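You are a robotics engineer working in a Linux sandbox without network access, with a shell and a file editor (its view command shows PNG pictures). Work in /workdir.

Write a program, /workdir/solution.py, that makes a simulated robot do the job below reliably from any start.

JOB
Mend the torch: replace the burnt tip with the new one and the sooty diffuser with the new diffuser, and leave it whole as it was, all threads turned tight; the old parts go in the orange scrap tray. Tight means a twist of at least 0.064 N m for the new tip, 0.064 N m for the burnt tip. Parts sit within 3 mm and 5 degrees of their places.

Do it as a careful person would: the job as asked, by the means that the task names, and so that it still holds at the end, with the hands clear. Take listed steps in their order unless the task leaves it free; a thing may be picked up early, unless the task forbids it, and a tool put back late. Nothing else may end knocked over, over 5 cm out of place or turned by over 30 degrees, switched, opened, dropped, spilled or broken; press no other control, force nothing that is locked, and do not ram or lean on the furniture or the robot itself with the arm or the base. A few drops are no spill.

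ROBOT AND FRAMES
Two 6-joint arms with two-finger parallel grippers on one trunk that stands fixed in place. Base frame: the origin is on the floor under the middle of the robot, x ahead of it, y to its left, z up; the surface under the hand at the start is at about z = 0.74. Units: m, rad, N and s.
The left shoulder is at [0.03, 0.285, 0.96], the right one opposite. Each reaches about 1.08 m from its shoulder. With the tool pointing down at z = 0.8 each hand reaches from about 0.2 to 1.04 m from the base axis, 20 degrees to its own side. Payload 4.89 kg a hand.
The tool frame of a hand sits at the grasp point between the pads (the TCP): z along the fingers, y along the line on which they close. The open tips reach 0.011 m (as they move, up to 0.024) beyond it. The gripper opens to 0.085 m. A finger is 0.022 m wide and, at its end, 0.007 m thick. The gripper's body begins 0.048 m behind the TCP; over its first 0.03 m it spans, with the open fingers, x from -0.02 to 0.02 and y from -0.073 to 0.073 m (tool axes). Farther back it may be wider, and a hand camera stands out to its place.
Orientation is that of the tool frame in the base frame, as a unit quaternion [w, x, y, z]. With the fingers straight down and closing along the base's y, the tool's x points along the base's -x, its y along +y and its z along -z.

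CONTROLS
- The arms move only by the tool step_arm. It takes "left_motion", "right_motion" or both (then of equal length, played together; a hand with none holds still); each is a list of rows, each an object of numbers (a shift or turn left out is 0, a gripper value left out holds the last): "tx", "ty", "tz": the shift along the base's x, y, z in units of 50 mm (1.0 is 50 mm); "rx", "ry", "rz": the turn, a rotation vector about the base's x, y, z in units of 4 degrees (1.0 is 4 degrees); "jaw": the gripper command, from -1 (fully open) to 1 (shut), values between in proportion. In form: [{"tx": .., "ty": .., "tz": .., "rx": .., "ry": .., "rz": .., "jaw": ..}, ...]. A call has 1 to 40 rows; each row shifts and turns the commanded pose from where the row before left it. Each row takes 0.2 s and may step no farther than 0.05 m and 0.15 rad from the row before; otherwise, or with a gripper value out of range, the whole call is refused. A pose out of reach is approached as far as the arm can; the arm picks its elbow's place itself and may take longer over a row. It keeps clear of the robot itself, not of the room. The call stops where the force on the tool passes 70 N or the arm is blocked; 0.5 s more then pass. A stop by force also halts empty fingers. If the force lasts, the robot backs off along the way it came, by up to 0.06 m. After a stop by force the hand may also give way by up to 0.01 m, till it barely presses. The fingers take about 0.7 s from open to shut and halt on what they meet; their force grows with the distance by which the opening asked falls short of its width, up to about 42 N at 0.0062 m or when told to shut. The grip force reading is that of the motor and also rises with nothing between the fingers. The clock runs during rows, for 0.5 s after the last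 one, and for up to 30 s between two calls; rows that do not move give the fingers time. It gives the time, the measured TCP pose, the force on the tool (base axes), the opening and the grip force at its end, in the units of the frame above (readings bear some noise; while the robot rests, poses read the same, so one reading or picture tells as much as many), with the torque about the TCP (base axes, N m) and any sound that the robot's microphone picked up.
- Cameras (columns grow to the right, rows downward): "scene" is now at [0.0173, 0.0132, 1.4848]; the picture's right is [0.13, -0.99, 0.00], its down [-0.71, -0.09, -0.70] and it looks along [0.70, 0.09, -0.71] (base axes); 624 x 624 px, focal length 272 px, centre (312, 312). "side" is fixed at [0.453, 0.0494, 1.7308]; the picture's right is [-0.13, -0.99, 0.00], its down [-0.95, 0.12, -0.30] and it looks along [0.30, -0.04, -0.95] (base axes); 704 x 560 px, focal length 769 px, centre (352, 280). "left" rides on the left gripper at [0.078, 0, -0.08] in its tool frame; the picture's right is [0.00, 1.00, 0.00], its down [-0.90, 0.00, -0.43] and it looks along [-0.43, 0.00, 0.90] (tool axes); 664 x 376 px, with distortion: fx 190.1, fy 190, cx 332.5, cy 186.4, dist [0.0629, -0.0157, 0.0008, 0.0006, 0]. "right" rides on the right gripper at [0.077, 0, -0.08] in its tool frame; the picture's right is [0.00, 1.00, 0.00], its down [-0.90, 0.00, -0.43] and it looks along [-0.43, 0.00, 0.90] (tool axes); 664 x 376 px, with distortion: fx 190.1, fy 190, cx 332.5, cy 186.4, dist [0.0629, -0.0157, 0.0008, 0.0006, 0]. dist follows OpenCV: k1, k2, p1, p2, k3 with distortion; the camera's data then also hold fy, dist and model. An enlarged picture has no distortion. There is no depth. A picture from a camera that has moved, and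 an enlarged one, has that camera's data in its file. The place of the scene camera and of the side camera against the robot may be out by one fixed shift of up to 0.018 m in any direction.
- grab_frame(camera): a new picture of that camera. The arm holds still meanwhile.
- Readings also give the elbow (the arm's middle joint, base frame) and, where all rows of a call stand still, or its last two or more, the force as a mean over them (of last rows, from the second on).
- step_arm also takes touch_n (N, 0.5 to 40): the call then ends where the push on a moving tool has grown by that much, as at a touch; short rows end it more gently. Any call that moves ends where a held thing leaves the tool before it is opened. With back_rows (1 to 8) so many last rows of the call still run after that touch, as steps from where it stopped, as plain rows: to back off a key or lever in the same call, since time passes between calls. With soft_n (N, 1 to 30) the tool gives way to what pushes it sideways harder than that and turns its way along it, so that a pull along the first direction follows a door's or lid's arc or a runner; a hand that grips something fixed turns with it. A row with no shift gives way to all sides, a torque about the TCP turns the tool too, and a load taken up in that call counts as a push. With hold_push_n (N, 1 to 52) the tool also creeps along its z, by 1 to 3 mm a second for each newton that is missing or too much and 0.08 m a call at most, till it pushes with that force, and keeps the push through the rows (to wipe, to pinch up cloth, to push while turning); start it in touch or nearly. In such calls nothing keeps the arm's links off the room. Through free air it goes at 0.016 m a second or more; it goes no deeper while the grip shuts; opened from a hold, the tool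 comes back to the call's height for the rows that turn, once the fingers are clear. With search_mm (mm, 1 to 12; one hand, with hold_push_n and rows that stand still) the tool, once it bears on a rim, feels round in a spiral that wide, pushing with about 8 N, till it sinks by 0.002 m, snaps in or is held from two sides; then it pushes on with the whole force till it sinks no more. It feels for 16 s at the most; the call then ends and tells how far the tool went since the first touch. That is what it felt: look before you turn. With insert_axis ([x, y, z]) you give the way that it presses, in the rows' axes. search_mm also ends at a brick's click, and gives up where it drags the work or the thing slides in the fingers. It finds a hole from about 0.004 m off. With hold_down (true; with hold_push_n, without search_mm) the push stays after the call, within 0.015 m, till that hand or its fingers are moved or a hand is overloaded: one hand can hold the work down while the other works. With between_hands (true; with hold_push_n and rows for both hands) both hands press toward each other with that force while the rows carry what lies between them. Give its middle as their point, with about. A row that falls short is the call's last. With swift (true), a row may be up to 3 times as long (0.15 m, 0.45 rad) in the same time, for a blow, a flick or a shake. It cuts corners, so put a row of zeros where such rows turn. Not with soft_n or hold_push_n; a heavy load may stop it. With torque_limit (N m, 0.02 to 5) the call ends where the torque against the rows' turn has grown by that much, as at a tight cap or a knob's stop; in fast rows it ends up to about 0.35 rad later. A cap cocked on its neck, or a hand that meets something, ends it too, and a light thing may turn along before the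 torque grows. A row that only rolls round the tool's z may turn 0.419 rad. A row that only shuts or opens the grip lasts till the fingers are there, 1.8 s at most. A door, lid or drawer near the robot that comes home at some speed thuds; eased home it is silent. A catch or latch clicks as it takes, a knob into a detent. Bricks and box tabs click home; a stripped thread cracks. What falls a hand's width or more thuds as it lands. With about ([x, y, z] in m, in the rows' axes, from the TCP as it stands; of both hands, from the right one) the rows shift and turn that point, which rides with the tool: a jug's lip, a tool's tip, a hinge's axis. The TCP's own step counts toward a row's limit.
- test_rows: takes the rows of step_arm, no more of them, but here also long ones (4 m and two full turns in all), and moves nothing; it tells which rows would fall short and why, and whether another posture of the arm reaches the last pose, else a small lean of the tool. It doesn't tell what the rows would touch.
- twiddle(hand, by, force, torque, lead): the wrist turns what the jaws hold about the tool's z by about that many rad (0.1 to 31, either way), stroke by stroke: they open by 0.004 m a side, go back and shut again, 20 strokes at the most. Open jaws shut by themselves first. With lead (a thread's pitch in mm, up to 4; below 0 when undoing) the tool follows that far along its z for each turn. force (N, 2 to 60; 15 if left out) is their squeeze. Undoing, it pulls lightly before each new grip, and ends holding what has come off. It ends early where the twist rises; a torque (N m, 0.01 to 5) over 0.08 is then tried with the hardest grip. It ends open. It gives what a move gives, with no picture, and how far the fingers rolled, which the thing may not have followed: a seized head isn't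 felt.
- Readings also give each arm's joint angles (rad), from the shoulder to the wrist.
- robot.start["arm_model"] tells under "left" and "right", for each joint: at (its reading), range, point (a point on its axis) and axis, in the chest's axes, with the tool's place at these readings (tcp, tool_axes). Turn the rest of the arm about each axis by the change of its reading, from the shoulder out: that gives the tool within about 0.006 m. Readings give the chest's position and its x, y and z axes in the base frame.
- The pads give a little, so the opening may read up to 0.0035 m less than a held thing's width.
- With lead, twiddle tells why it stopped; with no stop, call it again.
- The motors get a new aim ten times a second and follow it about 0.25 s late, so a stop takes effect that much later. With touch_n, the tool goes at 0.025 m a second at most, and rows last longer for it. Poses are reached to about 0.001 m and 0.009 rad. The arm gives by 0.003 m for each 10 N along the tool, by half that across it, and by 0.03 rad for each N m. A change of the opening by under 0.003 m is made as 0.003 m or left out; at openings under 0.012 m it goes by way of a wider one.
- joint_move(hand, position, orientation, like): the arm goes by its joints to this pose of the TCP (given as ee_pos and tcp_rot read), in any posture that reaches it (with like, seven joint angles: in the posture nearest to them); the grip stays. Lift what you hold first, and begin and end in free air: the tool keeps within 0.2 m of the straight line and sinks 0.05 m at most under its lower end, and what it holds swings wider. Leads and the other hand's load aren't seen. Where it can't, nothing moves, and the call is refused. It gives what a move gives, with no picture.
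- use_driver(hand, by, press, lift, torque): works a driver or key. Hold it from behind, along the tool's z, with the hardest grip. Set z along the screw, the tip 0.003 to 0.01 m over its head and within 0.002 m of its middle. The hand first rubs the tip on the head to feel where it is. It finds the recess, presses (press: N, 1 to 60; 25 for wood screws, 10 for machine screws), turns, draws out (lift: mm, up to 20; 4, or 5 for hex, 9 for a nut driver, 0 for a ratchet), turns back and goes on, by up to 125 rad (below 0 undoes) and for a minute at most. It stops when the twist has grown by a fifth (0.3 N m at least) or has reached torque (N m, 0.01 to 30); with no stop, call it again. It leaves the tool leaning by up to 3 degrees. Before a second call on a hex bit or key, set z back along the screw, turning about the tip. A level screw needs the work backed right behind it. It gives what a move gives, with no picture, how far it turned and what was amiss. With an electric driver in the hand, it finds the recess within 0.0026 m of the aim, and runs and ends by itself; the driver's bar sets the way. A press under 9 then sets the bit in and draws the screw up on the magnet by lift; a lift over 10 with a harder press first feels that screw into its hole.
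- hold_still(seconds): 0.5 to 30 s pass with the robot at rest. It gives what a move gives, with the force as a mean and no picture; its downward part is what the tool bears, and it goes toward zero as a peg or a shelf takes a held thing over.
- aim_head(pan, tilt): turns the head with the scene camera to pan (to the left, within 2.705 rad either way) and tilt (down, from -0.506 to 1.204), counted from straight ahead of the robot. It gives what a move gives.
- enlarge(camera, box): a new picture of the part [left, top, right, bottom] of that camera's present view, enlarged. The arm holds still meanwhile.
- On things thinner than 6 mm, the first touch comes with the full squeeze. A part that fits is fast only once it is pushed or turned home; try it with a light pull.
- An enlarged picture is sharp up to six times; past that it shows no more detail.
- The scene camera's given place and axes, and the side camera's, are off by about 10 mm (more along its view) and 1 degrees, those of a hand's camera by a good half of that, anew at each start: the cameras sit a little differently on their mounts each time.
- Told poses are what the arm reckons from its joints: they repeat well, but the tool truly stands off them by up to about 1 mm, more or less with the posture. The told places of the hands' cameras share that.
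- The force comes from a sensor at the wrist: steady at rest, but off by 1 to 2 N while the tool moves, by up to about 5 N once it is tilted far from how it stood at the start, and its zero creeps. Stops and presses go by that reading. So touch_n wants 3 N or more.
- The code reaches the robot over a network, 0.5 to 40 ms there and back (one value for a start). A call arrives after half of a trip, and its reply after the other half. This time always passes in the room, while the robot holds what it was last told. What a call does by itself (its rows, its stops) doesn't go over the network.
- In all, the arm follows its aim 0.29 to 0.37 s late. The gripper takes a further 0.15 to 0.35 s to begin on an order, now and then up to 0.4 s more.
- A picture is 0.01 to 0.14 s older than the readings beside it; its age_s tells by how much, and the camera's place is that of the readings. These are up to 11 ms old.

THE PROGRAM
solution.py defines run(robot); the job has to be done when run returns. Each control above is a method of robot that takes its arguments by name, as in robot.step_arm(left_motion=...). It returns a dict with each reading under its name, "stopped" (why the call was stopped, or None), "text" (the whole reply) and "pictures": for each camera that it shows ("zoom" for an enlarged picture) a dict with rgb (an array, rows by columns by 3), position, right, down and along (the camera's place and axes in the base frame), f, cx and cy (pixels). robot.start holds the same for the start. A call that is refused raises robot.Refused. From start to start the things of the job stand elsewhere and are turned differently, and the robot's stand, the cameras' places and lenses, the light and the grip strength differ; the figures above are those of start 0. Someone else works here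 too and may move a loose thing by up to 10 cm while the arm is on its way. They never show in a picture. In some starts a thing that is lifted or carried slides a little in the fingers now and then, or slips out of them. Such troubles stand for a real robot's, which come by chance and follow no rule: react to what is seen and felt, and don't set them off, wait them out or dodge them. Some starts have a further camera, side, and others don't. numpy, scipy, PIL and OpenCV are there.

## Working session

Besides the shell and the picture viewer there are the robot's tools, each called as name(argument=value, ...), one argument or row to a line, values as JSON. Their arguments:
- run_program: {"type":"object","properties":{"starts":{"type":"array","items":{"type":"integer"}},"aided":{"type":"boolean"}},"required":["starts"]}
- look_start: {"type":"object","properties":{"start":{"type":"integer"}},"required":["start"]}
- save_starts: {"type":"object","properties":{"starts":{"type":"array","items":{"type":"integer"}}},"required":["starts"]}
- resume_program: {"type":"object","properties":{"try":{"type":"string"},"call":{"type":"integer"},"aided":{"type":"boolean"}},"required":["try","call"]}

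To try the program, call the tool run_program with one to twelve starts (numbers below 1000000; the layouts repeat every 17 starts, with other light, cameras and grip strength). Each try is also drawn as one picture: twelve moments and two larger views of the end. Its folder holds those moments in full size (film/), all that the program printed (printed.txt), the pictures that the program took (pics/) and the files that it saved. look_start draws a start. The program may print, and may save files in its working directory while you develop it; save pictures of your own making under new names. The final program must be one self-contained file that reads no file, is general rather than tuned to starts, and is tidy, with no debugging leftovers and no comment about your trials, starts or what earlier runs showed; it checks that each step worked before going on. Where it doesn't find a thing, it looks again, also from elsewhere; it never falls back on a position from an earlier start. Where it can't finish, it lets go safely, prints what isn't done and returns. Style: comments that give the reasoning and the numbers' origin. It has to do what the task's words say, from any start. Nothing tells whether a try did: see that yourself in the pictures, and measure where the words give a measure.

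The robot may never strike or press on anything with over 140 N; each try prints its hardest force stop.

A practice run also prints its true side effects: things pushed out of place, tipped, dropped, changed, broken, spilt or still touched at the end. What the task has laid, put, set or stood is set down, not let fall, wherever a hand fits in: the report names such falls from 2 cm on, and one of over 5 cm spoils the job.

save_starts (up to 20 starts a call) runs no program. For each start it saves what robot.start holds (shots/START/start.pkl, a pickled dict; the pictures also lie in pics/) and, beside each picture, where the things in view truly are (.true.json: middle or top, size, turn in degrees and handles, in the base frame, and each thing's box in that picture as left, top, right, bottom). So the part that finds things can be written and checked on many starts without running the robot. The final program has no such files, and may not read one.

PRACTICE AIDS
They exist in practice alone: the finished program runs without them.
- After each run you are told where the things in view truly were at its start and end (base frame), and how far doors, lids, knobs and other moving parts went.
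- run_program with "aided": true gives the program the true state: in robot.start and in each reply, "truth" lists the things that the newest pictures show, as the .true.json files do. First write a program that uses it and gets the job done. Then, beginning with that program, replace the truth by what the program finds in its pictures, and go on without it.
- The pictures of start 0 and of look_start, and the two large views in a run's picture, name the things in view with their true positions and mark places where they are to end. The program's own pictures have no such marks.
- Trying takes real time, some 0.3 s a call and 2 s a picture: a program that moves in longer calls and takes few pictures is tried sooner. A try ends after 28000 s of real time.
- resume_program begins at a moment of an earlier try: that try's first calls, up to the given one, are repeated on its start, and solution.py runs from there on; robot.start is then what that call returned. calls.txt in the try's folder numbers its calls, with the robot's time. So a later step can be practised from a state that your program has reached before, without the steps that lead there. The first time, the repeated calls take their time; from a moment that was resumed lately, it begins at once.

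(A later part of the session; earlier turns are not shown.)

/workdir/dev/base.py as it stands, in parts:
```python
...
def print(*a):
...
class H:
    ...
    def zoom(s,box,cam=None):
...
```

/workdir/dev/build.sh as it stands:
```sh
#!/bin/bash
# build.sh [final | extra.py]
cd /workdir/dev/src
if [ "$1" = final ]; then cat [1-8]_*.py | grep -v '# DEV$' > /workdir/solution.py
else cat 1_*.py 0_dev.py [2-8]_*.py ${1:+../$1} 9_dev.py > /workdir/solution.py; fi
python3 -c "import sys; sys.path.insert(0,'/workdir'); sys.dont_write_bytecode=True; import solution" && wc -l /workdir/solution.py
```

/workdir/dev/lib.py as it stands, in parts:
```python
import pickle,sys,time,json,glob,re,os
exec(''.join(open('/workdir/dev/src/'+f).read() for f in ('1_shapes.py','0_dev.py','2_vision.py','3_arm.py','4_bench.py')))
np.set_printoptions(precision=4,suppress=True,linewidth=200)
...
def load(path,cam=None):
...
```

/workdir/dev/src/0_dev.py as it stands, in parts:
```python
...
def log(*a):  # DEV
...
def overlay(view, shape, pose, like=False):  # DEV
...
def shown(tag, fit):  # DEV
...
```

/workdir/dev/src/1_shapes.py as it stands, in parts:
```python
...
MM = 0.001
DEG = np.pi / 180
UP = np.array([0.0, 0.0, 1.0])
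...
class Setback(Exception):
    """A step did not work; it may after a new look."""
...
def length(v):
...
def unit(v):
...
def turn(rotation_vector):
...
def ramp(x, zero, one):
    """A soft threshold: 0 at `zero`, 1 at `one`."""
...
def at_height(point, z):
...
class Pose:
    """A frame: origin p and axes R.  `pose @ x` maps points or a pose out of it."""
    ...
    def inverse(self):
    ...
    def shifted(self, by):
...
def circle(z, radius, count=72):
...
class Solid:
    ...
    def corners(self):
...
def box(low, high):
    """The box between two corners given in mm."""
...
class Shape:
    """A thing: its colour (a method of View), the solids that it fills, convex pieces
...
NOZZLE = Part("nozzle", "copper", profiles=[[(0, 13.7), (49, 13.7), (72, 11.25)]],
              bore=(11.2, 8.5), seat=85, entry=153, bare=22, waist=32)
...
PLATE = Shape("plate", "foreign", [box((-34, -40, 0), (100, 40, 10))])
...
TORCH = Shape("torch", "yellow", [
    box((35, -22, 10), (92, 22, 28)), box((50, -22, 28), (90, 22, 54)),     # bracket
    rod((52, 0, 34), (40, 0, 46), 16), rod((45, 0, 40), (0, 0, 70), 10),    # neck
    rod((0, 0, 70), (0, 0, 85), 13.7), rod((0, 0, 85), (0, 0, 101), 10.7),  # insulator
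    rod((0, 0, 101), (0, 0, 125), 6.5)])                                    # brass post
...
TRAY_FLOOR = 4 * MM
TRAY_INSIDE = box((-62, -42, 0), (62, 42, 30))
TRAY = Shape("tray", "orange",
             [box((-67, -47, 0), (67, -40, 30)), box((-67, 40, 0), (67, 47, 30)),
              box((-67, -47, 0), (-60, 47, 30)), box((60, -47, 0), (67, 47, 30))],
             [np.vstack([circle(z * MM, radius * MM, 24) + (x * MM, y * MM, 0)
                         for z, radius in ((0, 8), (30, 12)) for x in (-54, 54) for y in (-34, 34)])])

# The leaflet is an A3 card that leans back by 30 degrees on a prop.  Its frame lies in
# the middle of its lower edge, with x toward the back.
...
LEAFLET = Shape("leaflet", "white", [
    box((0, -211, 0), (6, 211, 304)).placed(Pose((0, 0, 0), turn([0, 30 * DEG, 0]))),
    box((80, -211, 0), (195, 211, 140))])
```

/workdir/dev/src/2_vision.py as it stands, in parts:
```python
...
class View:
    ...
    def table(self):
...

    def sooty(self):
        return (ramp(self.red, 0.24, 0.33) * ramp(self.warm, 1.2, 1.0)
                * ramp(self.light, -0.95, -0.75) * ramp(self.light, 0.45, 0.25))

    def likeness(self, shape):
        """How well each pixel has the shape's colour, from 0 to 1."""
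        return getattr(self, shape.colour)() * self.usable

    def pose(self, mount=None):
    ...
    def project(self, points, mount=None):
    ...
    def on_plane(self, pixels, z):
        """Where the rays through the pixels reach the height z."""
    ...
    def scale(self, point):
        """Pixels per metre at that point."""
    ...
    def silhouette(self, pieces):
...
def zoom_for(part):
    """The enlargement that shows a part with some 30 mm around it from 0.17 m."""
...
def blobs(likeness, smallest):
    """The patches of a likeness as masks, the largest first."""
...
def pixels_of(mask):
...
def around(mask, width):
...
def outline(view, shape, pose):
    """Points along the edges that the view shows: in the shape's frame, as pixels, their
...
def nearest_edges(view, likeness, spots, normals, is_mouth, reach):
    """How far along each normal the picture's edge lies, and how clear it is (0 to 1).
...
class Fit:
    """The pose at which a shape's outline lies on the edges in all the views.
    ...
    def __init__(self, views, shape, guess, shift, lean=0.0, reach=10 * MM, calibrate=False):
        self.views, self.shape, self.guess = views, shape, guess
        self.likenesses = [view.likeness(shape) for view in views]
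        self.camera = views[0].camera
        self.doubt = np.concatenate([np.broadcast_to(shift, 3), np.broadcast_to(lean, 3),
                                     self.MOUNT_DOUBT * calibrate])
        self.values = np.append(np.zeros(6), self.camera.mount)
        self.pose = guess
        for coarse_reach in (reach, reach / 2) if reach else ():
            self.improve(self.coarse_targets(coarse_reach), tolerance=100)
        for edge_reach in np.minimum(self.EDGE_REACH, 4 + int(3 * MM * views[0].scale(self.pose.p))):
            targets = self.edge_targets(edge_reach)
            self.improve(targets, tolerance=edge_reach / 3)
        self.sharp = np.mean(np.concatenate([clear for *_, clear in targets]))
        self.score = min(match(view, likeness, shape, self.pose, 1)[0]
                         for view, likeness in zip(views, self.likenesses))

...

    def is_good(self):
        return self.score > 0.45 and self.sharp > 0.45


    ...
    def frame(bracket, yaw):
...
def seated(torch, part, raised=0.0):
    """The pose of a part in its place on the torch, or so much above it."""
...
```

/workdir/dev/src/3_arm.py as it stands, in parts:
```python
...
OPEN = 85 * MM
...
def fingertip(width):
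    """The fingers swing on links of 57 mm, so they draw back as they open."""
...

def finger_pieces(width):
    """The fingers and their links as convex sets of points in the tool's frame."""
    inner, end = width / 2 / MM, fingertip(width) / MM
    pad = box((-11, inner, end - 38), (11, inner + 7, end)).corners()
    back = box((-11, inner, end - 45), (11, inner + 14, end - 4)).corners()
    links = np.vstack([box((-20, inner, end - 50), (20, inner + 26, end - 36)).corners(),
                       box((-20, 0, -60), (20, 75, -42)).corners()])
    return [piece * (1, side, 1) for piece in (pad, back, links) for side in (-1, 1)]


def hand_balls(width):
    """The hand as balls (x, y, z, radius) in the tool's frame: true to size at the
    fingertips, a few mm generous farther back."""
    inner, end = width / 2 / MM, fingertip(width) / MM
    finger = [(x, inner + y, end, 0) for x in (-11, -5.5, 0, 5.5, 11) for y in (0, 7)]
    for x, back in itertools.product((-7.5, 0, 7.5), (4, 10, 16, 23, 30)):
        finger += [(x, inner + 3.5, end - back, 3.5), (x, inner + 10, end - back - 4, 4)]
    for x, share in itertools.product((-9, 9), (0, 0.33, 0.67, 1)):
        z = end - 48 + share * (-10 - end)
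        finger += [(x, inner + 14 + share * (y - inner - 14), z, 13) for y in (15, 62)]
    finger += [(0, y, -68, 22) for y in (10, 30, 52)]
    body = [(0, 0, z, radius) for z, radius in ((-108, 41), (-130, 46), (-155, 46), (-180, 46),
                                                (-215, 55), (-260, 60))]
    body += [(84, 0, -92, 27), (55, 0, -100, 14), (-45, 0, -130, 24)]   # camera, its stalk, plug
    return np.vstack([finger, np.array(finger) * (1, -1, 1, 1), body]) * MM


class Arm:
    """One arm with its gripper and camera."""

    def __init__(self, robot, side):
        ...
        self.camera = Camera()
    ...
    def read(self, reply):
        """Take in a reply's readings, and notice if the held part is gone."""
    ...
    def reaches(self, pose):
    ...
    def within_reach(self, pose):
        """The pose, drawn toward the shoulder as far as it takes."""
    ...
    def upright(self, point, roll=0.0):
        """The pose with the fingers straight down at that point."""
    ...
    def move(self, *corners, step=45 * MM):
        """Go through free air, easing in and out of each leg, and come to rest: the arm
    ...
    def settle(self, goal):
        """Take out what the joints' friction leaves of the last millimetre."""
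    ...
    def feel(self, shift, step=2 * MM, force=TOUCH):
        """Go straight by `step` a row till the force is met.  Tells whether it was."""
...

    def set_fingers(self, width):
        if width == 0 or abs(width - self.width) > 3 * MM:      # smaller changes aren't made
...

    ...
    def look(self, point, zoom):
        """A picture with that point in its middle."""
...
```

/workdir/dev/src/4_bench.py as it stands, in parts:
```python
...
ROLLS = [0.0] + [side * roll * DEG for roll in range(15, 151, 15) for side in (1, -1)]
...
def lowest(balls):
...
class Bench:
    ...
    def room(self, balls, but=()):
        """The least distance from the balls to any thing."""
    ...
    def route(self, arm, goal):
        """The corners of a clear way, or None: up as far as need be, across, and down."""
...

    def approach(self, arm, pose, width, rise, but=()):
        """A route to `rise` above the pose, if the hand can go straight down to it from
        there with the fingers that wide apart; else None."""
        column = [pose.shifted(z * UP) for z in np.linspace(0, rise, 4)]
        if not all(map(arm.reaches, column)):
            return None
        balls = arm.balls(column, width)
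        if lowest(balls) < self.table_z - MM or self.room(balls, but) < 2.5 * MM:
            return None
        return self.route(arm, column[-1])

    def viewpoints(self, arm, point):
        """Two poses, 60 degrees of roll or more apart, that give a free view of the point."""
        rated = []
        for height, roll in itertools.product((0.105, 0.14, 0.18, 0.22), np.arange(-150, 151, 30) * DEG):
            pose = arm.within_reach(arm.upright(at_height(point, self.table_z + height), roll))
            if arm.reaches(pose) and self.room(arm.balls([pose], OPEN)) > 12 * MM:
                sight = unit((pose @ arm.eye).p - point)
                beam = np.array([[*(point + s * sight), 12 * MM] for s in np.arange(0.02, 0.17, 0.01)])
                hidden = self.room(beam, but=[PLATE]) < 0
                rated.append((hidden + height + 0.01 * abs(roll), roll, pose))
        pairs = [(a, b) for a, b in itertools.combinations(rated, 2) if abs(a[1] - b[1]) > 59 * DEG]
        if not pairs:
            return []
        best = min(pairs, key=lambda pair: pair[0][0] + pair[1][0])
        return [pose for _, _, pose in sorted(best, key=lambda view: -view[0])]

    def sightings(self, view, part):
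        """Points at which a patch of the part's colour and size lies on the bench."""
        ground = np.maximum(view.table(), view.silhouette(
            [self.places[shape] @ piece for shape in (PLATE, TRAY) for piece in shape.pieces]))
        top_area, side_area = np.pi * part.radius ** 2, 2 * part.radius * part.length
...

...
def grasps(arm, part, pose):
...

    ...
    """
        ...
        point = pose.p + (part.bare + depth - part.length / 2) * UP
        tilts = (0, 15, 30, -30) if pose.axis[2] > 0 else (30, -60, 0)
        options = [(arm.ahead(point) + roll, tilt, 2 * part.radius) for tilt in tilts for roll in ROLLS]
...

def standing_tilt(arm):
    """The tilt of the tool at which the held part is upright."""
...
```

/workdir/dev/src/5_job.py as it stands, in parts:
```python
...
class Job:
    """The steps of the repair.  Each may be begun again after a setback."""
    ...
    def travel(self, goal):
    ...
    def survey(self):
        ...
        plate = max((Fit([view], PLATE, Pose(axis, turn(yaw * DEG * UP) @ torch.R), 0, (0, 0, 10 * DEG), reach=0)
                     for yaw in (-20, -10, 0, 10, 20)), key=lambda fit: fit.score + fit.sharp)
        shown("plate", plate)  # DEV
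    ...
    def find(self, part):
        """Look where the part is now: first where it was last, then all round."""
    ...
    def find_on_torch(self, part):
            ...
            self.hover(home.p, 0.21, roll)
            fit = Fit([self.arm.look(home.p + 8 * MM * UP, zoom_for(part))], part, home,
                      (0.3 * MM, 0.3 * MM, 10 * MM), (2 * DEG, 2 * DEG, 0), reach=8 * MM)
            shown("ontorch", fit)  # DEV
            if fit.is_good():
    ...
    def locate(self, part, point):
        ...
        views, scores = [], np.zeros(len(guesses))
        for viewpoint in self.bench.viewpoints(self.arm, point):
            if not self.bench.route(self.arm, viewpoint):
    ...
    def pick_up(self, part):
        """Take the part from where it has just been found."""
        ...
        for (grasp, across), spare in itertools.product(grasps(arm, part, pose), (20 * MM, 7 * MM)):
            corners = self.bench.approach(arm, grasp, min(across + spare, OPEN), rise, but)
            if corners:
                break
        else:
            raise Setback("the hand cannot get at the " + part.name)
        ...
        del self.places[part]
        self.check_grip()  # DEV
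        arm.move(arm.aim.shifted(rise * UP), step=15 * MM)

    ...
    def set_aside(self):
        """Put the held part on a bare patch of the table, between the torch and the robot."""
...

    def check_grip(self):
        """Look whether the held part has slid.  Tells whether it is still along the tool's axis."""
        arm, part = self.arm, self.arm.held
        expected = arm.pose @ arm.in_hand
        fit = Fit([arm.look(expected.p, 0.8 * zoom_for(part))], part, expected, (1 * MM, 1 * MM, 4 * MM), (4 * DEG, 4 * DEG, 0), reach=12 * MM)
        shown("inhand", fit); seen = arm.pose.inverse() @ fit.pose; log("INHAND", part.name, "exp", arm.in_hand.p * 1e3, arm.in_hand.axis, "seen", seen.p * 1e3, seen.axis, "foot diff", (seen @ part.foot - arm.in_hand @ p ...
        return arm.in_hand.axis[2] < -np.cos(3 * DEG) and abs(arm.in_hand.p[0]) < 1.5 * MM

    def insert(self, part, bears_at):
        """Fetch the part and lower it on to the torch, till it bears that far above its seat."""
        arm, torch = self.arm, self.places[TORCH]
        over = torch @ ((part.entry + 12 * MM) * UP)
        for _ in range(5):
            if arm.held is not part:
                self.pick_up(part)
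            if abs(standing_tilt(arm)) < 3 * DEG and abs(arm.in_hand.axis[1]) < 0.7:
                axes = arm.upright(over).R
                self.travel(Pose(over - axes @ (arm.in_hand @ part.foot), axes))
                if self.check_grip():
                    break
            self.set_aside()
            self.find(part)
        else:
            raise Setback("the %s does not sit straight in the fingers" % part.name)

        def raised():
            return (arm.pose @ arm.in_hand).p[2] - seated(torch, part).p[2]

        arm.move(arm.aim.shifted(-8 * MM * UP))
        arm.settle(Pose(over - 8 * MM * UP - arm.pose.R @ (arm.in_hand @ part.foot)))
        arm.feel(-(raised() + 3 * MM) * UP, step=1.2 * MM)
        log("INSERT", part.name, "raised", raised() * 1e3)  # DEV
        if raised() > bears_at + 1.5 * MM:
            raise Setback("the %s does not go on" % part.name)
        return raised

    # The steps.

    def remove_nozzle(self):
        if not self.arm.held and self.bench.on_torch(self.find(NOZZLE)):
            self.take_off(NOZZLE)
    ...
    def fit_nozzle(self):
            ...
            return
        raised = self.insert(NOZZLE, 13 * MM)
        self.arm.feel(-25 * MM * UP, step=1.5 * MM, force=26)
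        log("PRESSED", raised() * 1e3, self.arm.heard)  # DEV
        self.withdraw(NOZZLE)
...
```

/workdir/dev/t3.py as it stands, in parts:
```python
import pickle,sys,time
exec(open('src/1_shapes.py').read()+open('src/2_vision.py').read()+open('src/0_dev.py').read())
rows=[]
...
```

```bash
cd /workdir/dev; cat > t4.py <<'E'
exec(open('lib.py').read())
ims=[]
for n in (116,118,123):
    v=load(f'../runs/009_start8/pics/{n}_zoom.png')
    F=Fit([v],TRAY,Pose([.628,.165,.74],turn(128*DEG*UP)),(.02,.02,0),(0,0,.2)); print(F.pose.p,F.score,F.sharp,v.camera.table_colour)
    m=v.silhouette([F.pose@TRAY.pieces[0]])>0; print(np.percentile(v.red[m],[5,25,50,75]),np.percentile(v.warm[m],[5,25,50,75]))
    ims.append(np.hstack([overlay(v,TRAY,F.pose,l) for l in (0,1)]))
    for b in itertools.islice(blobs(v.likeness(TRAY),100),3):
        print(cv2.minAreaRect(np.float32(v.on_plane(pixels_of(b),.755)[:,:2])),v.table()[around(b,8)].mean())
cv2.imwrite('/tmp/a.png',np.vstack(ims[:2]))
E
python3 t4.py
```

```text
[0.6272 0.1651 0.74  ] 0.4342413544654846 0.936723 [-0.1878 -0.415   4.4407]
[0.8306 0.8646 0.8943 0.9804] [1.588  1.7208 1.8542 2.1824]
((0.6319225430488586, 0.16723263263702393), (0.10565293580293655, 0.14819735288619995), 38.058258056640625) 0.7468059
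((0.6736298203468323, 0.9540325403213501), (0.1410977989435196, 0.03587423637509346), 89.36917877197266) 0.016859394
[0.6295 0.1665 0.74  ] 0.45041728019714355 0.580227 [-0.1758 -0.3923  4.5171]
[0.1224 0.1718 0.587  0.786 ] [0.3296 0.3896 0.9903 1.4571]
((0.6601895093917847, 0.18696968257427216), (0.07586798816919327, 0.17807616293430328), 9.564682006835938) 0.41324052
((1.3287707567214966, 0.058991849422454834), (0.0702720582485199, 0.015887171030044556), 22.247798919677734) 0.0
[0.6295 0.1661 0.74  ] 0.7351921200752258 1.0 [-0.2166 -0.4617  4.5062]
[0.2886 0.8473 0.923  0.9846] [0.5392 1.6067 1.9179 2.0809]
((0.6325967311859131, 0.1740221083164215), (0.12354736775159836, 0.14950145781040192), 39.24683380126953) 0.5780992
```

View /tmp/a.png

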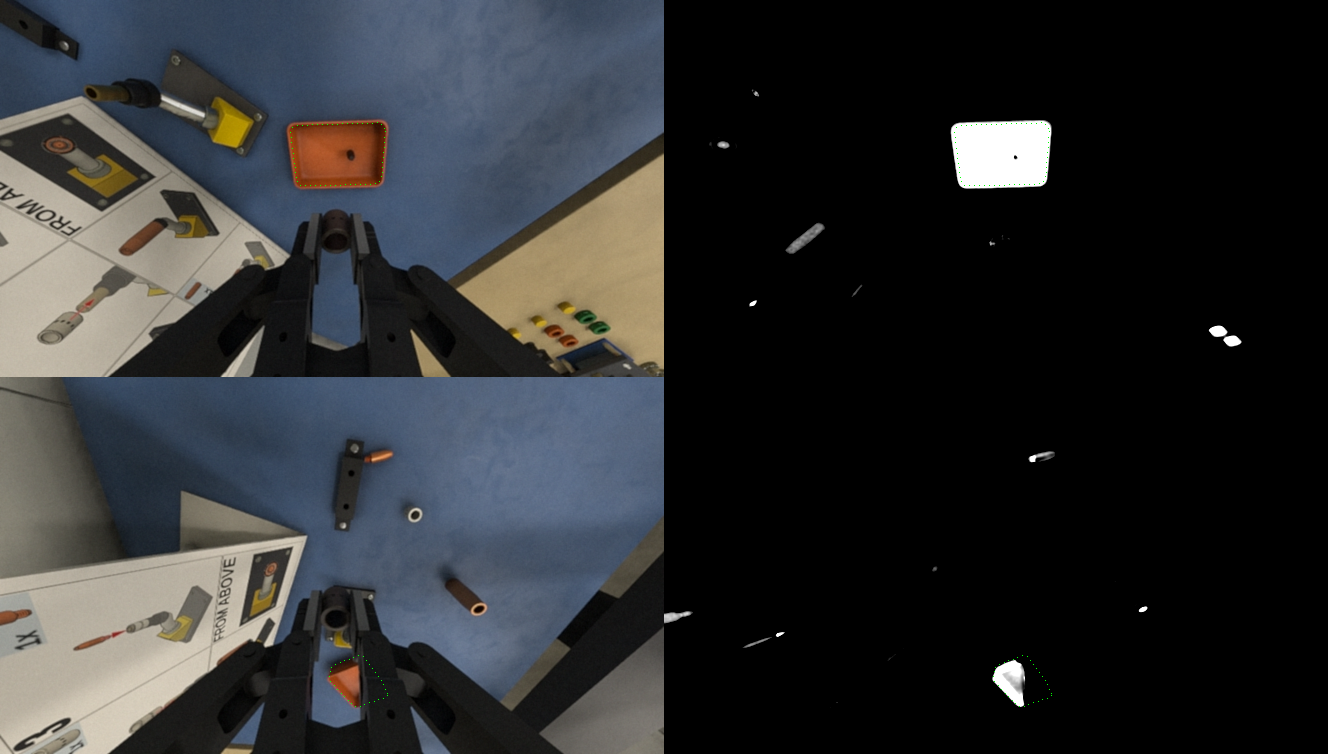

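```bash
cd /workdir/dev; cat > t5.py <<'E'
exec(open('lib.py').read())
from scipy.optimize import minimize
def views(run,pt,minscale):
    out=[]
    for f in sorted(glob.glob(f'../runs/{run}/pics/*zoom.png'))[1:]:
        v=load(f); u=v.project(np.array(pt))
        if 30<u[0]<630 and 30<u[1]<(200 if v.focal<250 else 340) and v.scale(np.array(pt))>minscale: out.append(v); v.name=f[-12:]
    return out
def tray(d): 
    return Shape('tray','orange',[],[np.vstack([circle(z*MM,r*MM,24)+(sx*(d[0]-d[2]-i)*MM,sy*(d[1]-d[2]-i)*MM,0) for z,r,i in ((0,d[2],d[4]),(d[3],d[2],0)) for sx in (-1,1) for sy in (-1,1)])])
def block(d): return Shape('block','black',[box((-d[0],-d[1],0),(d[0],d[1],d[2])),box((-d[3],-d[4],0),(d[3],d[4],d[5]))])
def plate(d): return Shape('plate','foreign',[box((-d[0],-d[1],0),(d[2],d[1],d[3]))])
def fitdims(make,d,vs,pose):
    d=np.array(d,float); L=[v.likeness(make(d)) for v in vs]
    def cost(x):
        S=make(x[3:]); P=pose@Pose([x[0]*MM,x[1]*MM,0],turn(x[2]*DEG*UP)); c=0
        for v,l in zip(vs,L):
            _,sp,n,m=outline(v,S,P); o,cl=nearest_edges(v,l,sp,n,m,int(4+3e-3*v.scale(P.p)))
            o=o/v.scale(P.p)*1e3; c+=np.sum(cl*np.log1p((o/.7)**2))/max(cl.sum(),1)
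        return c/len(vs)
    r=minimize(cost,np.r_[0,0,0,d],method='Powell',options=dict(xtol=.05,ftol=.01,maxfev=500),bounds=[(a-5,a+5) for a in np.r_[0,0,0,d]]); print(len(vs),r.x.round(1),r.fun)
fitdims(tray,[70,50,8,30,5],views('009_start8',[.628,.165,.75],450)[:10],Pose([.6275,.165,.74],turn(128*DEG*UP)))
vs=views('009_start8',[.715,-.28,.75],450); print([v.name for v in vs])
fitdims(block,[40,14,16,62,12,5],vs[:14],Pose([.7245,-.25,.74],turn(90*DEG*UP)))
fitdims(plate,[34,40,100,10],views('009_start16',[.70,-.035,.75],450)[:14],Pose([.685,-.0502,.74],turn(90*DEG*UP)))
E
python3 t5.py
```

```text
10 [-1.9 -0.1  0.4 68.7 50.5 11.8 29.2  7.7] 1.2476606290868213
['009_zoom.png', '035_zoom.png', '037_zoom.png', '040_zoom.png', '042_zoom.png', '045_zoom.png', '118_zoom.png', '139_zoom.png', '154_zoom.png', '189_zoom.png', '192_zoom.png', '197_zoom.png', '200_zoom.png']
13 [ 0.1  1.  -0.2 39.8 13.7 16.2 61.4 11.4  3.9] 0.4244438326116364
14 [ -0.5  -0.1  -0.1  34.1  39.8 100.1   9.4] 0.9003641976310492
```

```bash
cd /workdir/dev; python3 - <<'E'
s=open('src/1_shapes.py').read()
a=s.index('TRAY_INSIDE'); b=s.index('# The leaflet is')
s=s[:a]+'''TRAY_INSIDE = box((-64, -44, 0), (64, 44, 30))
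TRAY = Shape("tray", "orange",
             [box((-70, -50, 0), (70, -42, 30)), box((-70, 42, 0), (70, 50, 30)),
              box((-70, -50, 0), (-62, 50, 30)), box((62, -50, 0), (70, 50, 30))],
             [np.vstack([circle(z * MM, radius * MM, 24) + (x * MM, y * MM, 0)
                         for z, radius in ((0, 6), (30, 11)) for x in (-59, 59) for y in (-39, 39)])])

'''+s[b:]
open('src/1_shapes.py','w').write(s)
s=open('src/3_arm.py').read()
a=s.index('def finger_pieces'); b=s.index('class Arm:')
s=s[:a]+'''def finger_pieces(width):
    """The fingers, their links and the palm as convex sets of points in the tool's frame."""
    inner, end = width / 2 / MM, fingertip(width) / MM
    pad = box((-11, inner + 1, end - 38), (11, inner + 7, end)).corners()
    back = box((-7.5, inner + 7, end - 45), (7.5, inner + 13, end - 6)).corners()
    links = np.vstack([box((-19, inner + 1, end - 50), (19, inner + 26, end - 40)).corners(),
                       box((-19, 7, -80), (19, 72, -55)).corners()])
    palm = box((-20, 0, -80), (20, 25, -48)).corners()
    return [piece * (1, side, 1) for piece in (pad, back, links, palm) for side in (-1, 1)]


def hand_balls(width):
    """The hand as balls (x, y, z, radius) in the tool's frame: true to size at the
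    fingertips, a few mm generous farther back."""
    inner, end = width / 2 / MM, fingertip(width) / MM
    finger = [(x, inner + y, end, 0) for x in (-11, -5.5, 0, 5.5, 11) for y in (0, 7)]
    for x, back in itertools.product((-7.5, 0, 7.5), (4, 10, 16, 23, 30)):
        finger += [(x, inner + 3.5, end - back, 3.5), (x, inner + 10, end - back - 4, 4)]
    for x, share in itertools.product((-9, 9), (0, 0.25, 0.5, 0.75, 1)):
        z = end - 48 + share * (-10 - end)
        finger += [(x, inner + 14 + share * (y - inner - 14), z, 13) for y in (15, 38, 62)]
    finger += [(x, y, z, 17) for x in (-7, 7) for y in (8, 25, 42, 58) for z in (-59, -74)]
    body = [(0, 0, z, radius) for z, radius in ((-112, 45), (-130, 46), (-155, 46), (-180, 46),
                                                (-215, 55), (-260, 60))]
    body += [(84, 0, -92, 27), (55, 0, -100, 14), (-45, 0, -130, 24)]   # camera, its stalk, plug
    return np.vstack([finger, np.array(finger) * (1, -1, 1, 1), body]) * MM


'''+s[b:]
open('src/3_arm.py','w').write(s)
E
cat > t6.py <<'E'
exec(open('lib.py').read())
def wire(im,v,pieces,col):
    for p in pieces: cv2.polylines(im,[cv2.convexHull(np.int32(v.project(p).round()))],True,col,1)
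ims=[]
EYE=Pose([0.0775,0,-0.08],np.column_stack([[0,1,0],[-.9035,0,-.4285],[-.4285,0,.9035]]))
for run,ns,T,TR,LF in (('009_start8',((116,.019),(118,.019),(129,.019),(158,.085),(160,.085),(176,.019),(265,.026)),Pose([.6833,-.0498,.74],turn(90*DEG*UP)),Pose([.6275,.165,.74],turn(128*DEG*UP)),Pose([.918,.01,.74],turn(-13*DEG*UP))@Pose([-.0965,0,0])),('009_start16',((39,.085),(41,.085),(42,.085),(44,.085),(45,.085)),Pose([.685,-.0502,.74],turn(90*DEG*UP)),Pose([.612,.218,.74],turn(62*DEG*UP)),Pose([.878,-.035,.74],turn(4*DEG*UP))@Pose([-.0965,0,0]))):
    for n,w in ns:
        f=f'../runs/{run}/pics/{n:03d}_zoom.png'
        if not os.path.exists(f): continue
        v=load(f); im=np.ascontiguousarray(v.picture['rgb'][:,:,::-1])
        wire(im,v,[T@p for p in TORCH.pieces+PLATE.pieces],(0,255,0)); wire(im,v,[TR@p for p in TRAY.pieces],(0,255,0)); wire(im,v,[LF@p for p in LEAFLET.pieces],(0,0,255))
        wire(im,v,[TR@box((-62,-42,4),(62,42,4)).corners()],(255,255,0))
        wire(im,v,[v.told@EYE.inverse()@p for p in finger_pieces(w)],(255,0,255)); ims.append(cv2.resize(im,(664,376)))
ims=ims[:9]; ims+=[ims[0]*0]*(-len(ims)%3)
cv2.imwrite('/tmp/a.png',np.vstack([np.hstack(ims[i:i+3]) for i in range(0,len(ims),3)]))
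E
python3 t6.py
```

```text
(no output)
```

View /tmp/a.png

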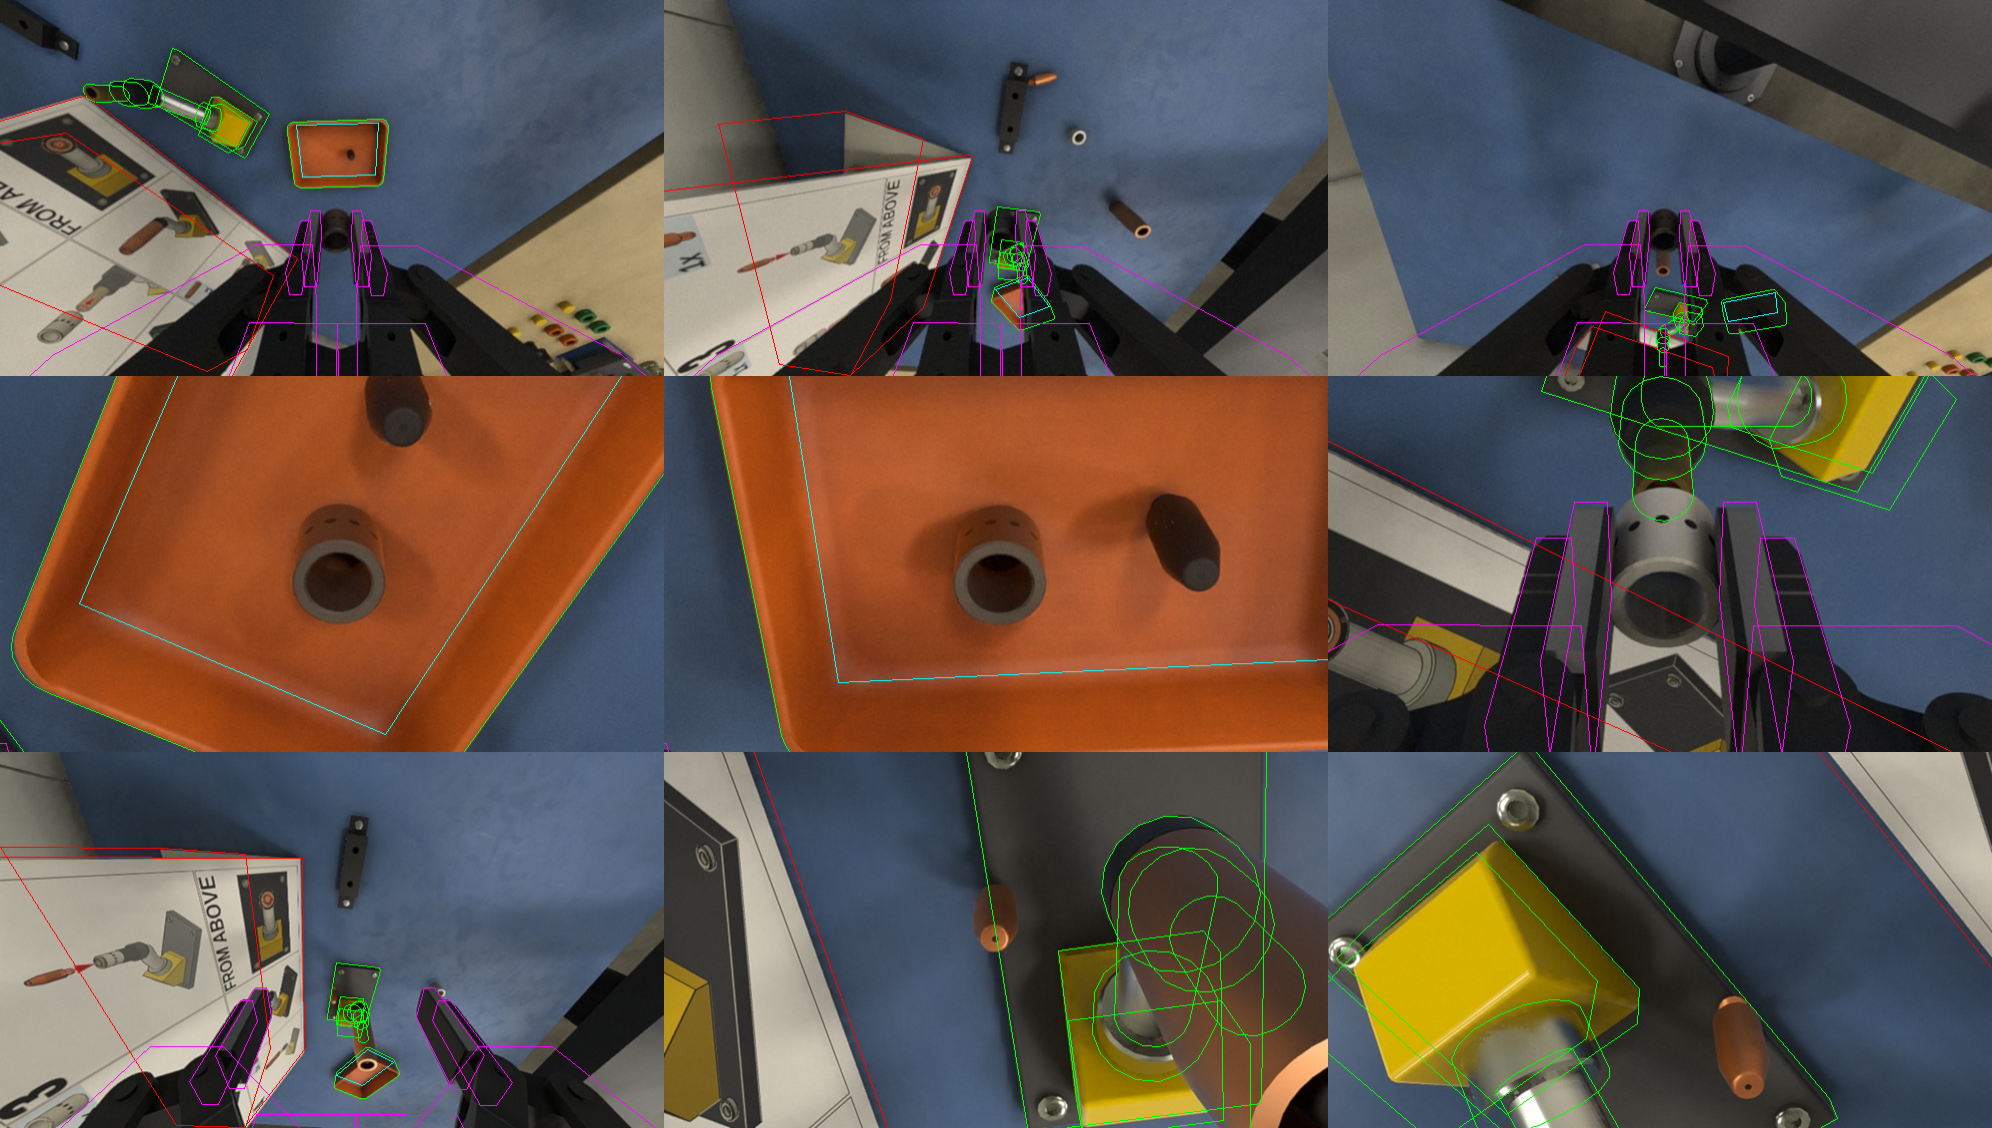

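```bash
cd /workdir/dev; cat > ed.py <<'E'
def sub(f,a,b,n=1):
    p='/workdir/dev/src/'+f; s=open(p).read()
    assert s.count(a)>=1 and (n==0 or s.count(a)==n),(f,s.count(a),a)
    open(p,'w').write(s.replace(a,b))
def between(f,a,b,new):
    p='/workdir/dev/src/'+f; s=open(p).read()
    assert s.count(a)==1,(f,s.count(a),a)
    i=s.index(a); j=s.index(b,i+1) if b else len(s)
    open(p,'w').write(s[:i]+new+s[j:])
S,V,A,B,J='1_shapes.py','2_vision.py','3_arm.py','4_bench.py','5_job.py'
E
python3 - <<'E'
from ed import *
sub(S,"    box((80, -211, 0), (195, 211, 140))])","    box((80, -211, 0), (195, 211, 130)), box((150, -211, 130), (175, 211, 260))])")
sub(S,"# The leaflet is an A3 card that leans back by 30 degrees on a prop.","# The leaflet is a tent card whose A3 face leans back by 30 degrees.")
between(V,"    def sooty(self):","    def likeness",'''    def sooty(self):                # brownish; in the tray's glow it has half the tray's red
        return (ramp(self.red, 0.24, 0.33) * ramp(self.light, -1.0, -0.8)
                * ramp(self.red + self.light, 0.7, 0.5))

''')
sub(V,'''        self.sharp = np.mean(np.concatenate([clear for *_, clear in targets]))
''','''        self.sharp = np.mean([self.agreement(view, *target) for view, target in zip(views, targets)])
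''')
sub(V,'''    def is_good(self):
        return self.score > 0.45 and self.sharp > 0.45
''','''    def agreement(self, view, points, goals, normals, clear):
        miss = np.sum((view.project(self.pose @ points) - goals) * normals, axis=1)
        return np.mean(clear * np.exp(-(miss / (1 + 0.2 * MM * view.scale(self.pose.p))) ** 2))

    def merit(self):
        return self.score + 2 * self.sharp

    def is_good(self):
        """A true fit has edges nearly all round, even where a shadow spoils the colour."""
        return self.score > 0.15 and self.merit() > 1.6


def fit_sliding(view, part, guess, slides, sideways):
    """The fit of a part that may have gone along its axis by one of the `slides`, and
    `sideways` along its y.  One picture tells a lean poorly, so a fit that leans or
    leaves the axis is taken only if it is clearly the better one."""
    def best(shift, leans, doubt):
        return max((Fit([view], part, guess @ Pose(slide * MM * UP, turn([0, lean * DEG, 0])),
                        (shift, max(shift, sideways), 4 * MM), (doubt, doubt, 0), reach=0)
                    for slide in slides for lean in leans), key=Fit.merit)

    straight, askew = best(0.2 * MM, [0], 0.3 * DEG), best(2 * MM, [-12, 0, 12], 8 * DEG)
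    log("   straight %.2f %.2f askew %.2f %.2f" % (straight.score, straight.sharp, askew.score, askew.sharp), (guess.inverse() @ askew.pose).p * 1e3, (guess.inverse() @ askew.pose).axis)  # DEV
    return askew if askew.merit() > straight.merit() + 0.3 else straight
''')
between(B,"    def approach(self","    def sightings",'''    def approach(self, arm, pose, width, rise, but=()):
        """A route to `rise` above the pose, if the hand can go straight down to it from
        there with the fingers that wide apart; else None.  The fingertips may come within
        2.5 mm of a thing, the bulkier parts keep a fifth of their size more."""
        column = [pose.shifted(z * UP) for z in np.linspace(0, rise, 4)]
        if not all(map(arm.reaches, column)):
            return None
        balls = arm.balls(column, width) * (1, 1, 1, 1.2)
        if lowest(balls) < self.table_z - 2 * MM or self.room(balls, but) < 2.5 * MM:
            return None
        return self.route(arm, column[-1])

    def is_hidden(self, point, eye, but):
        beam = [[*(point + s * unit(eye - point)), 8 * MM] for s in np.arange(0.015, length(eye - point), 0.008)]
        return self.room(np.array(beam), [PLATE, but]) < 0

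    def viewpoints(self, arm, part, point):
        """Two poses, 60 degrees of roll or more apart, that give a free view of the point.
        A slant view is best: from above, a tip looks much the same either way up."""
        rated = []
        for height, short, roll in itertools.product((0.105, 0.15, 0.2), (0.075, 0), ROLLS[:1] + ROLLS[3::4] + ROLLS[4::4]):
            pose = arm.upright(at_height(point, self.table_z + height), roll)
            pose = arm.within_reach(pose @ Pose((short, 0, 0)))
            if arm.reaches(pose) and self.room(arm.balls([pose], OPEN)) > 14 * MM:
                hidden = self.is_hidden(point, (pose @ arm.eye).p, part)
                rated.append((hidden + height - short + 0.01 * abs(roll), roll, pose))
        pairs = [(a, b) for a, b in itertools.combinations(rated, 2) if abs(a[1] - b[1]) > 59 * DEG]
        best = min(pairs, key=lambda pair: pair[0][0] + pair[1][0], default=())
        return [pose for _, _, pose in reversed(best)]

''')
sub(B,"ROLLS[:1] + ROLLS[3::4] + ROLLS[4::4]","ROLLS")
sub(B,"tilts = (0, 15, 30, -30) if","tilts = (0, 15, -15, 30, -30, -45) if")
sub(J,"self.bench.viewpoints(self.arm, point)","self.bench.viewpoints(self.arm, part, point)")
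sub(J,"key=lambda fit: fit.score + fit.sharp","key=Fit.merit",0)
sub(J,'''            fit = Fit([self.arm.look(home.p + 8 * MM * UP, zoom_for(part))], part, home,
                      (0.3 * MM, 0.3 * MM, 10 * MM), (2 * DEG, 2 * DEG, 0), reach=8 * MM)
''','''            view = self.arm.look(home.p + 8 * MM * UP, zoom_for(part))
            fit = fit_sliding(view, part, home, range(0, 25, 6), 0)
''')
sub(J,'''            corners = self.bench.approach(arm, grasp, min(across + spare, OPEN), rise, but)
            if corners:
                break
''','''            corners = self.bench.approach(arm, grasp, min(across + spare, OPEN), rise, but)
            if corners and not self.bench.is_hidden(pose.p, (corners[-1] @ arm.eye).p, part):
                break
''')
between(J,"    def check_grip(self):","    # The steps.",'''    def check_grip(self):
        """Look how the held part sits: it may have slid, and the fingers have some play."""
        arm, part = self.arm, self.arm.held
        expected = arm.pose @ Pose(arm.in_hand.p, turn([0, np.pi + standing_tilt(arm), 0]))
        fit = fit_sliding(arm.look(expected.p, 0.9 * zoom_for(part)), part, expected, range(-8, 5, 4), 1.5 * MM)
        shown("inhand", fit); seen = arm.pose.inverse() @ fit.pose; log("INHAND", part.name, "exp", arm.in_hand.p * 1e3, arm.in_hand.axis, "seen", seen.p * 1e3, seen.axis, "foot diff", (seen @ part.foot - arm.in_hand @ part.foot) * 1e3)  # DEV
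        if fit.is_good():
            arm.in_hand = arm.pose.inverse() @ fit.pose
        return fit.is_good()

    def bring_over_torch(self, part):
        """Fetch the part, regripping it on the table till it sits along the tool's axis."""
        arm = self.arm
        over = self.places[TORCH] @ ((part.entry + 14 * MM) * UP)

        def is_straight():
            return arm.in_hand.axis[2] < -np.cos(2.5 * DEG) and abs(arm.in_hand.p[0]) < 1.5 * MM

        for _ in range(5):
            if not arm.held:
                self.pick_up(part)
            if is_straight():
                self.travel(arm.upright(over + (arm.in_hand @ part.foot)[2] * UP))
                if self.check_grip() and is_straight():
                    return
            self.set_aside()
            self.find(part)
        raise Setback("the %s does not sit straight in the fingers" % part.name)

    def raised(self):
        """How far the held part is above its seat."""
        return (self.arm.pose @ self.arm.in_hand).p[2] - seated(self.places[TORCH], self.arm.held).p[2]

    def insert(self, part, bears_at, off=0):
        """Lower the part on to the torch, till it bears that far above its seat."""
        arm = self.arm
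        self.bring_over_torch(part)
        mouth = self.places[TORCH] @ ((part.entry + 3 * MM) * UP) + off
        arm.move(arm.aim.shifted(mouth - arm.pose @ arm.in_hand @ part.foot))
        arm.settle(arm.pose.shifted(mouth - arm.pose @ arm.in_hand @ part.foot))
        log("AIM", (arm.pose @ arm.in_hand @ part.foot - mouth + off) * 1e3)  # DEV
        arm.feel(-(self.raised() + 3 * MM) * UP, step=1.2 * MM)
        log("INSERT", part.name, "raised", self.raised() * 1e3, (arm.pose @ arm.in_hand @ part.foot - mouth + off)[:2] * 1e3)  # DEV
        if self.raised() > bears_at + 1.5 * MM:
            arm.feel_round()
            log("SEARCHED", part.name, "raised", self.raised() * 1e3, (arm.pose @ arm.in_hand @ part.foot - mouth + off)[:2] * 1e3)  # DEV
        if self.raised() > bears_at + 1.5 * MM:
            raise Setback("the %s does not go on" % part.name)

''')
sub(J,"        self.check_grip()  # DEV\n","")
sub(J,"raised = self.insert(NOZZLE","self.insert(NOZZLE"); sub(J,'"PRESSED", raised()','"PRESSED", self.raised()')
sub(A,"    def set_fingers(self",'''    def feel_round(self):
        """Let the robot spiral the held part off a rim and into its hole, pushing lightly."""
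        self.read(self.robot.step_arm(**{self.side + "_motion": [{}] * 10}, hold_push_n=8, search_mm=3))
        self.aim = Pose(self.pose.p, self.aim.R)

    def set_fingers(self''')
E
cat > x1.py <<'E'
_ins = Job.insert
def insert(self, part, bears_at):
    for off in ((1,0,0),(0,-1.5,0),(-2.5,0,0)):
        log("OFFSET",part.name,off)
        try: _ins(self, part, bears_at, np.array(off)*MM)
        except Slipped: raise
        except Setback as e: log("fail", e)
        self.arm.move(self.arm.aim.shifted((part.entry-part.seat+.014-self.raised())*UP),step=.005)
    _ins(self, part, bears_at)
Job.insert = insert
E
./build.sh x1.py
```

```text
1563 /workdir/solution.py
```

run_program(
  starts=[0,16,5,13],
  aided=true,
)

```text
start 0: the program ran to its end; ended at 851 s after 320 calls; force stops 0; side effects: none; picture: runs/010_start0/film.png
truly, at the start (base frame, m): new diffuser middle [0.767, -0.212, 0.751], turned -21.0 degrees; new tip middle [0.734, -0.06, 0.758], turned 47.0 degrees; torch nozzle middle [0.784, 0.0, 0.861], turned -90.0 degrees; burnt tip middle [0.784, 0.0, 0.875], turned -90.0 degrees; orange scrap tray top [0.652, 0.236, 0.744], turned -69.0 degrees; orange scrap tray middle [0.652, 0.236, 0.755], turned -69.0 degrees
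truly, at the end (base frame, m): new diffuser middle [0.784, 0.0, 0.852], turned 9.0 degrees; new tip middle [0.784, 0.0, 0.875], turned 48.0 degrees; torch nozzle middle [0.784, 0.0, 0.861], turned -166.0 degrees; burnt tip middle [0.647, 0.255, 0.762], turned -75.0 degrees; sooty diffuser middle [0.662, 0.219, 0.755], turned -72.0 degrees; orange scrap tray top [0.652, 0.237, 0.744], turned -69.0 degrees
done
sim 850 s, cpu 14 s, calls 320
[ 427.5 #159] SETBACK the right arm was held up on its way
[ 658.4 #244] SETBACK the nozzle slipped out of the fingers

start 16: the program ran to its end; ended at 857 s after 295 calls; force stops 0; side effects: none; picture: runs/010_start16/film.png
truly, at the start (base frame, m): new diffuser middle [0.528, -0.057, 0.751], turned 95.0 degrees; new tip middle [0.722, -0.035, 0.768], turned -128.0 degrees; torch nozzle middle [0.684, -0.05, 0.861], turned -90.0 degrees; burnt tip middle [0.684, -0.05, 0.875], turned -90.0 degrees; orange scrap tray top [0.611, 0.218, 0.744], turned -118.0 degrees; orange scrap tray middle [0.611, 0.218, 0.755], turned -118.0 degrees
truly, at the end (base frame, m): new diffuser middle [0.684, -0.05, 0.852], turned 93.0 degrees; new tip middle [0.684, -0.05, 0.875], turned -91.0 degrees; torch nozzle middle [0.684, -0.05, 0.861], turned -87.0 degrees; burnt tip middle [0.623, 0.234, 0.762], turned -70.0 degrees; sooty diffuser middle [0.604, 0.198, 0.755], turned -70.0 degrees; orange scrap tray top [0.611, 0.218, 0.744], turned -118.0 degrees
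done
sim 857 s, cpu 15 s, calls 295

start 5: the program ran to its end; ended at 765 s after 265 calls; force stops 0; side effects: none; picture: runs/010_start5/film.png
truly, at the start (base frame, m): new diffuser middle [0.708, -0.169, 0.751], turned -29.0 degrees; new tip middle [0.822, -0.117, 0.758], turned 30.0 degrees; torch nozzle middle [0.834, 0.0, 0.861], turned -90.0 degrees; burnt tip middle [0.834, 0.0, 0.875], turned -90.0 degrees; orange scrap tray top [0.737, 0.174, 0.744], turned -121.0 degrees
truly, at the end (base frame, m): new diffuser middle [0.834, 0.0, 0.852], turned -22.0 degrees; new tip middle [0.834, 0.0, 0.875], turned 45.0 degrees; torch nozzle middle [0.834, 0.0, 0.861], turned -86.0 degrees; burnt tip middle [0.75, 0.188, 0.762], turned -77.0 degrees; sooty diffuser middle [0.73, 0.154, 0.755], turned -77.0 degrees; orange scrap tray top [0.737, 0.174, 0.744], turned -121.0 degrees
done
sim 765 s, cpu 13 s, calls 265

start 13: the program ran to its end; ended at 951 s after 355 calls; force stops 0; side effects: none; picture: runs/010_start13/film.png
truly, at the start (base frame, m): new diffuser middle [0.662, 0.02, 0.751], turned -148.0 degrees; new tip middle [0.598, -0.141, 0.758], turned -155.0 degrees; torch nozzle middle [0.784, 0.0, 0.861], turned -90.0 degrees; burnt tip middle [0.784, 0.0, 0.875], turned -90.0 degrees; orange scrap tray top [0.791, 0.195, 0.744], turned -94.0 degrees; orange scrap tray middle [0.791, 0.195, 0.755], turned -94.0 degrees
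truly, at the end (base frame, m): new diffuser middle [0.784, 0.0, 0.852], turned -147.0 degrees; new tip middle [0.784, 0.0, 0.875], turned -163.0 degrees; torch nozzle middle [0.784, -0.001, 0.861], turned -87.0 degrees; burnt tip middle [0.783, 0.208, 0.75], turned -63.0 degrees; sooty diffuser middle [0.795, 0.176, 0.755], turned -62.0 degrees; orange scrap tray top [0.791, 0.195, 0.744], turned -94.0 degrees
done
sim 951 s, cpu 18 s, calls 355
[ 436.9 #161] SETBACK the new diffuser is not home
[ 840.9 #315] SETBACK the right arm was held up on its way
```

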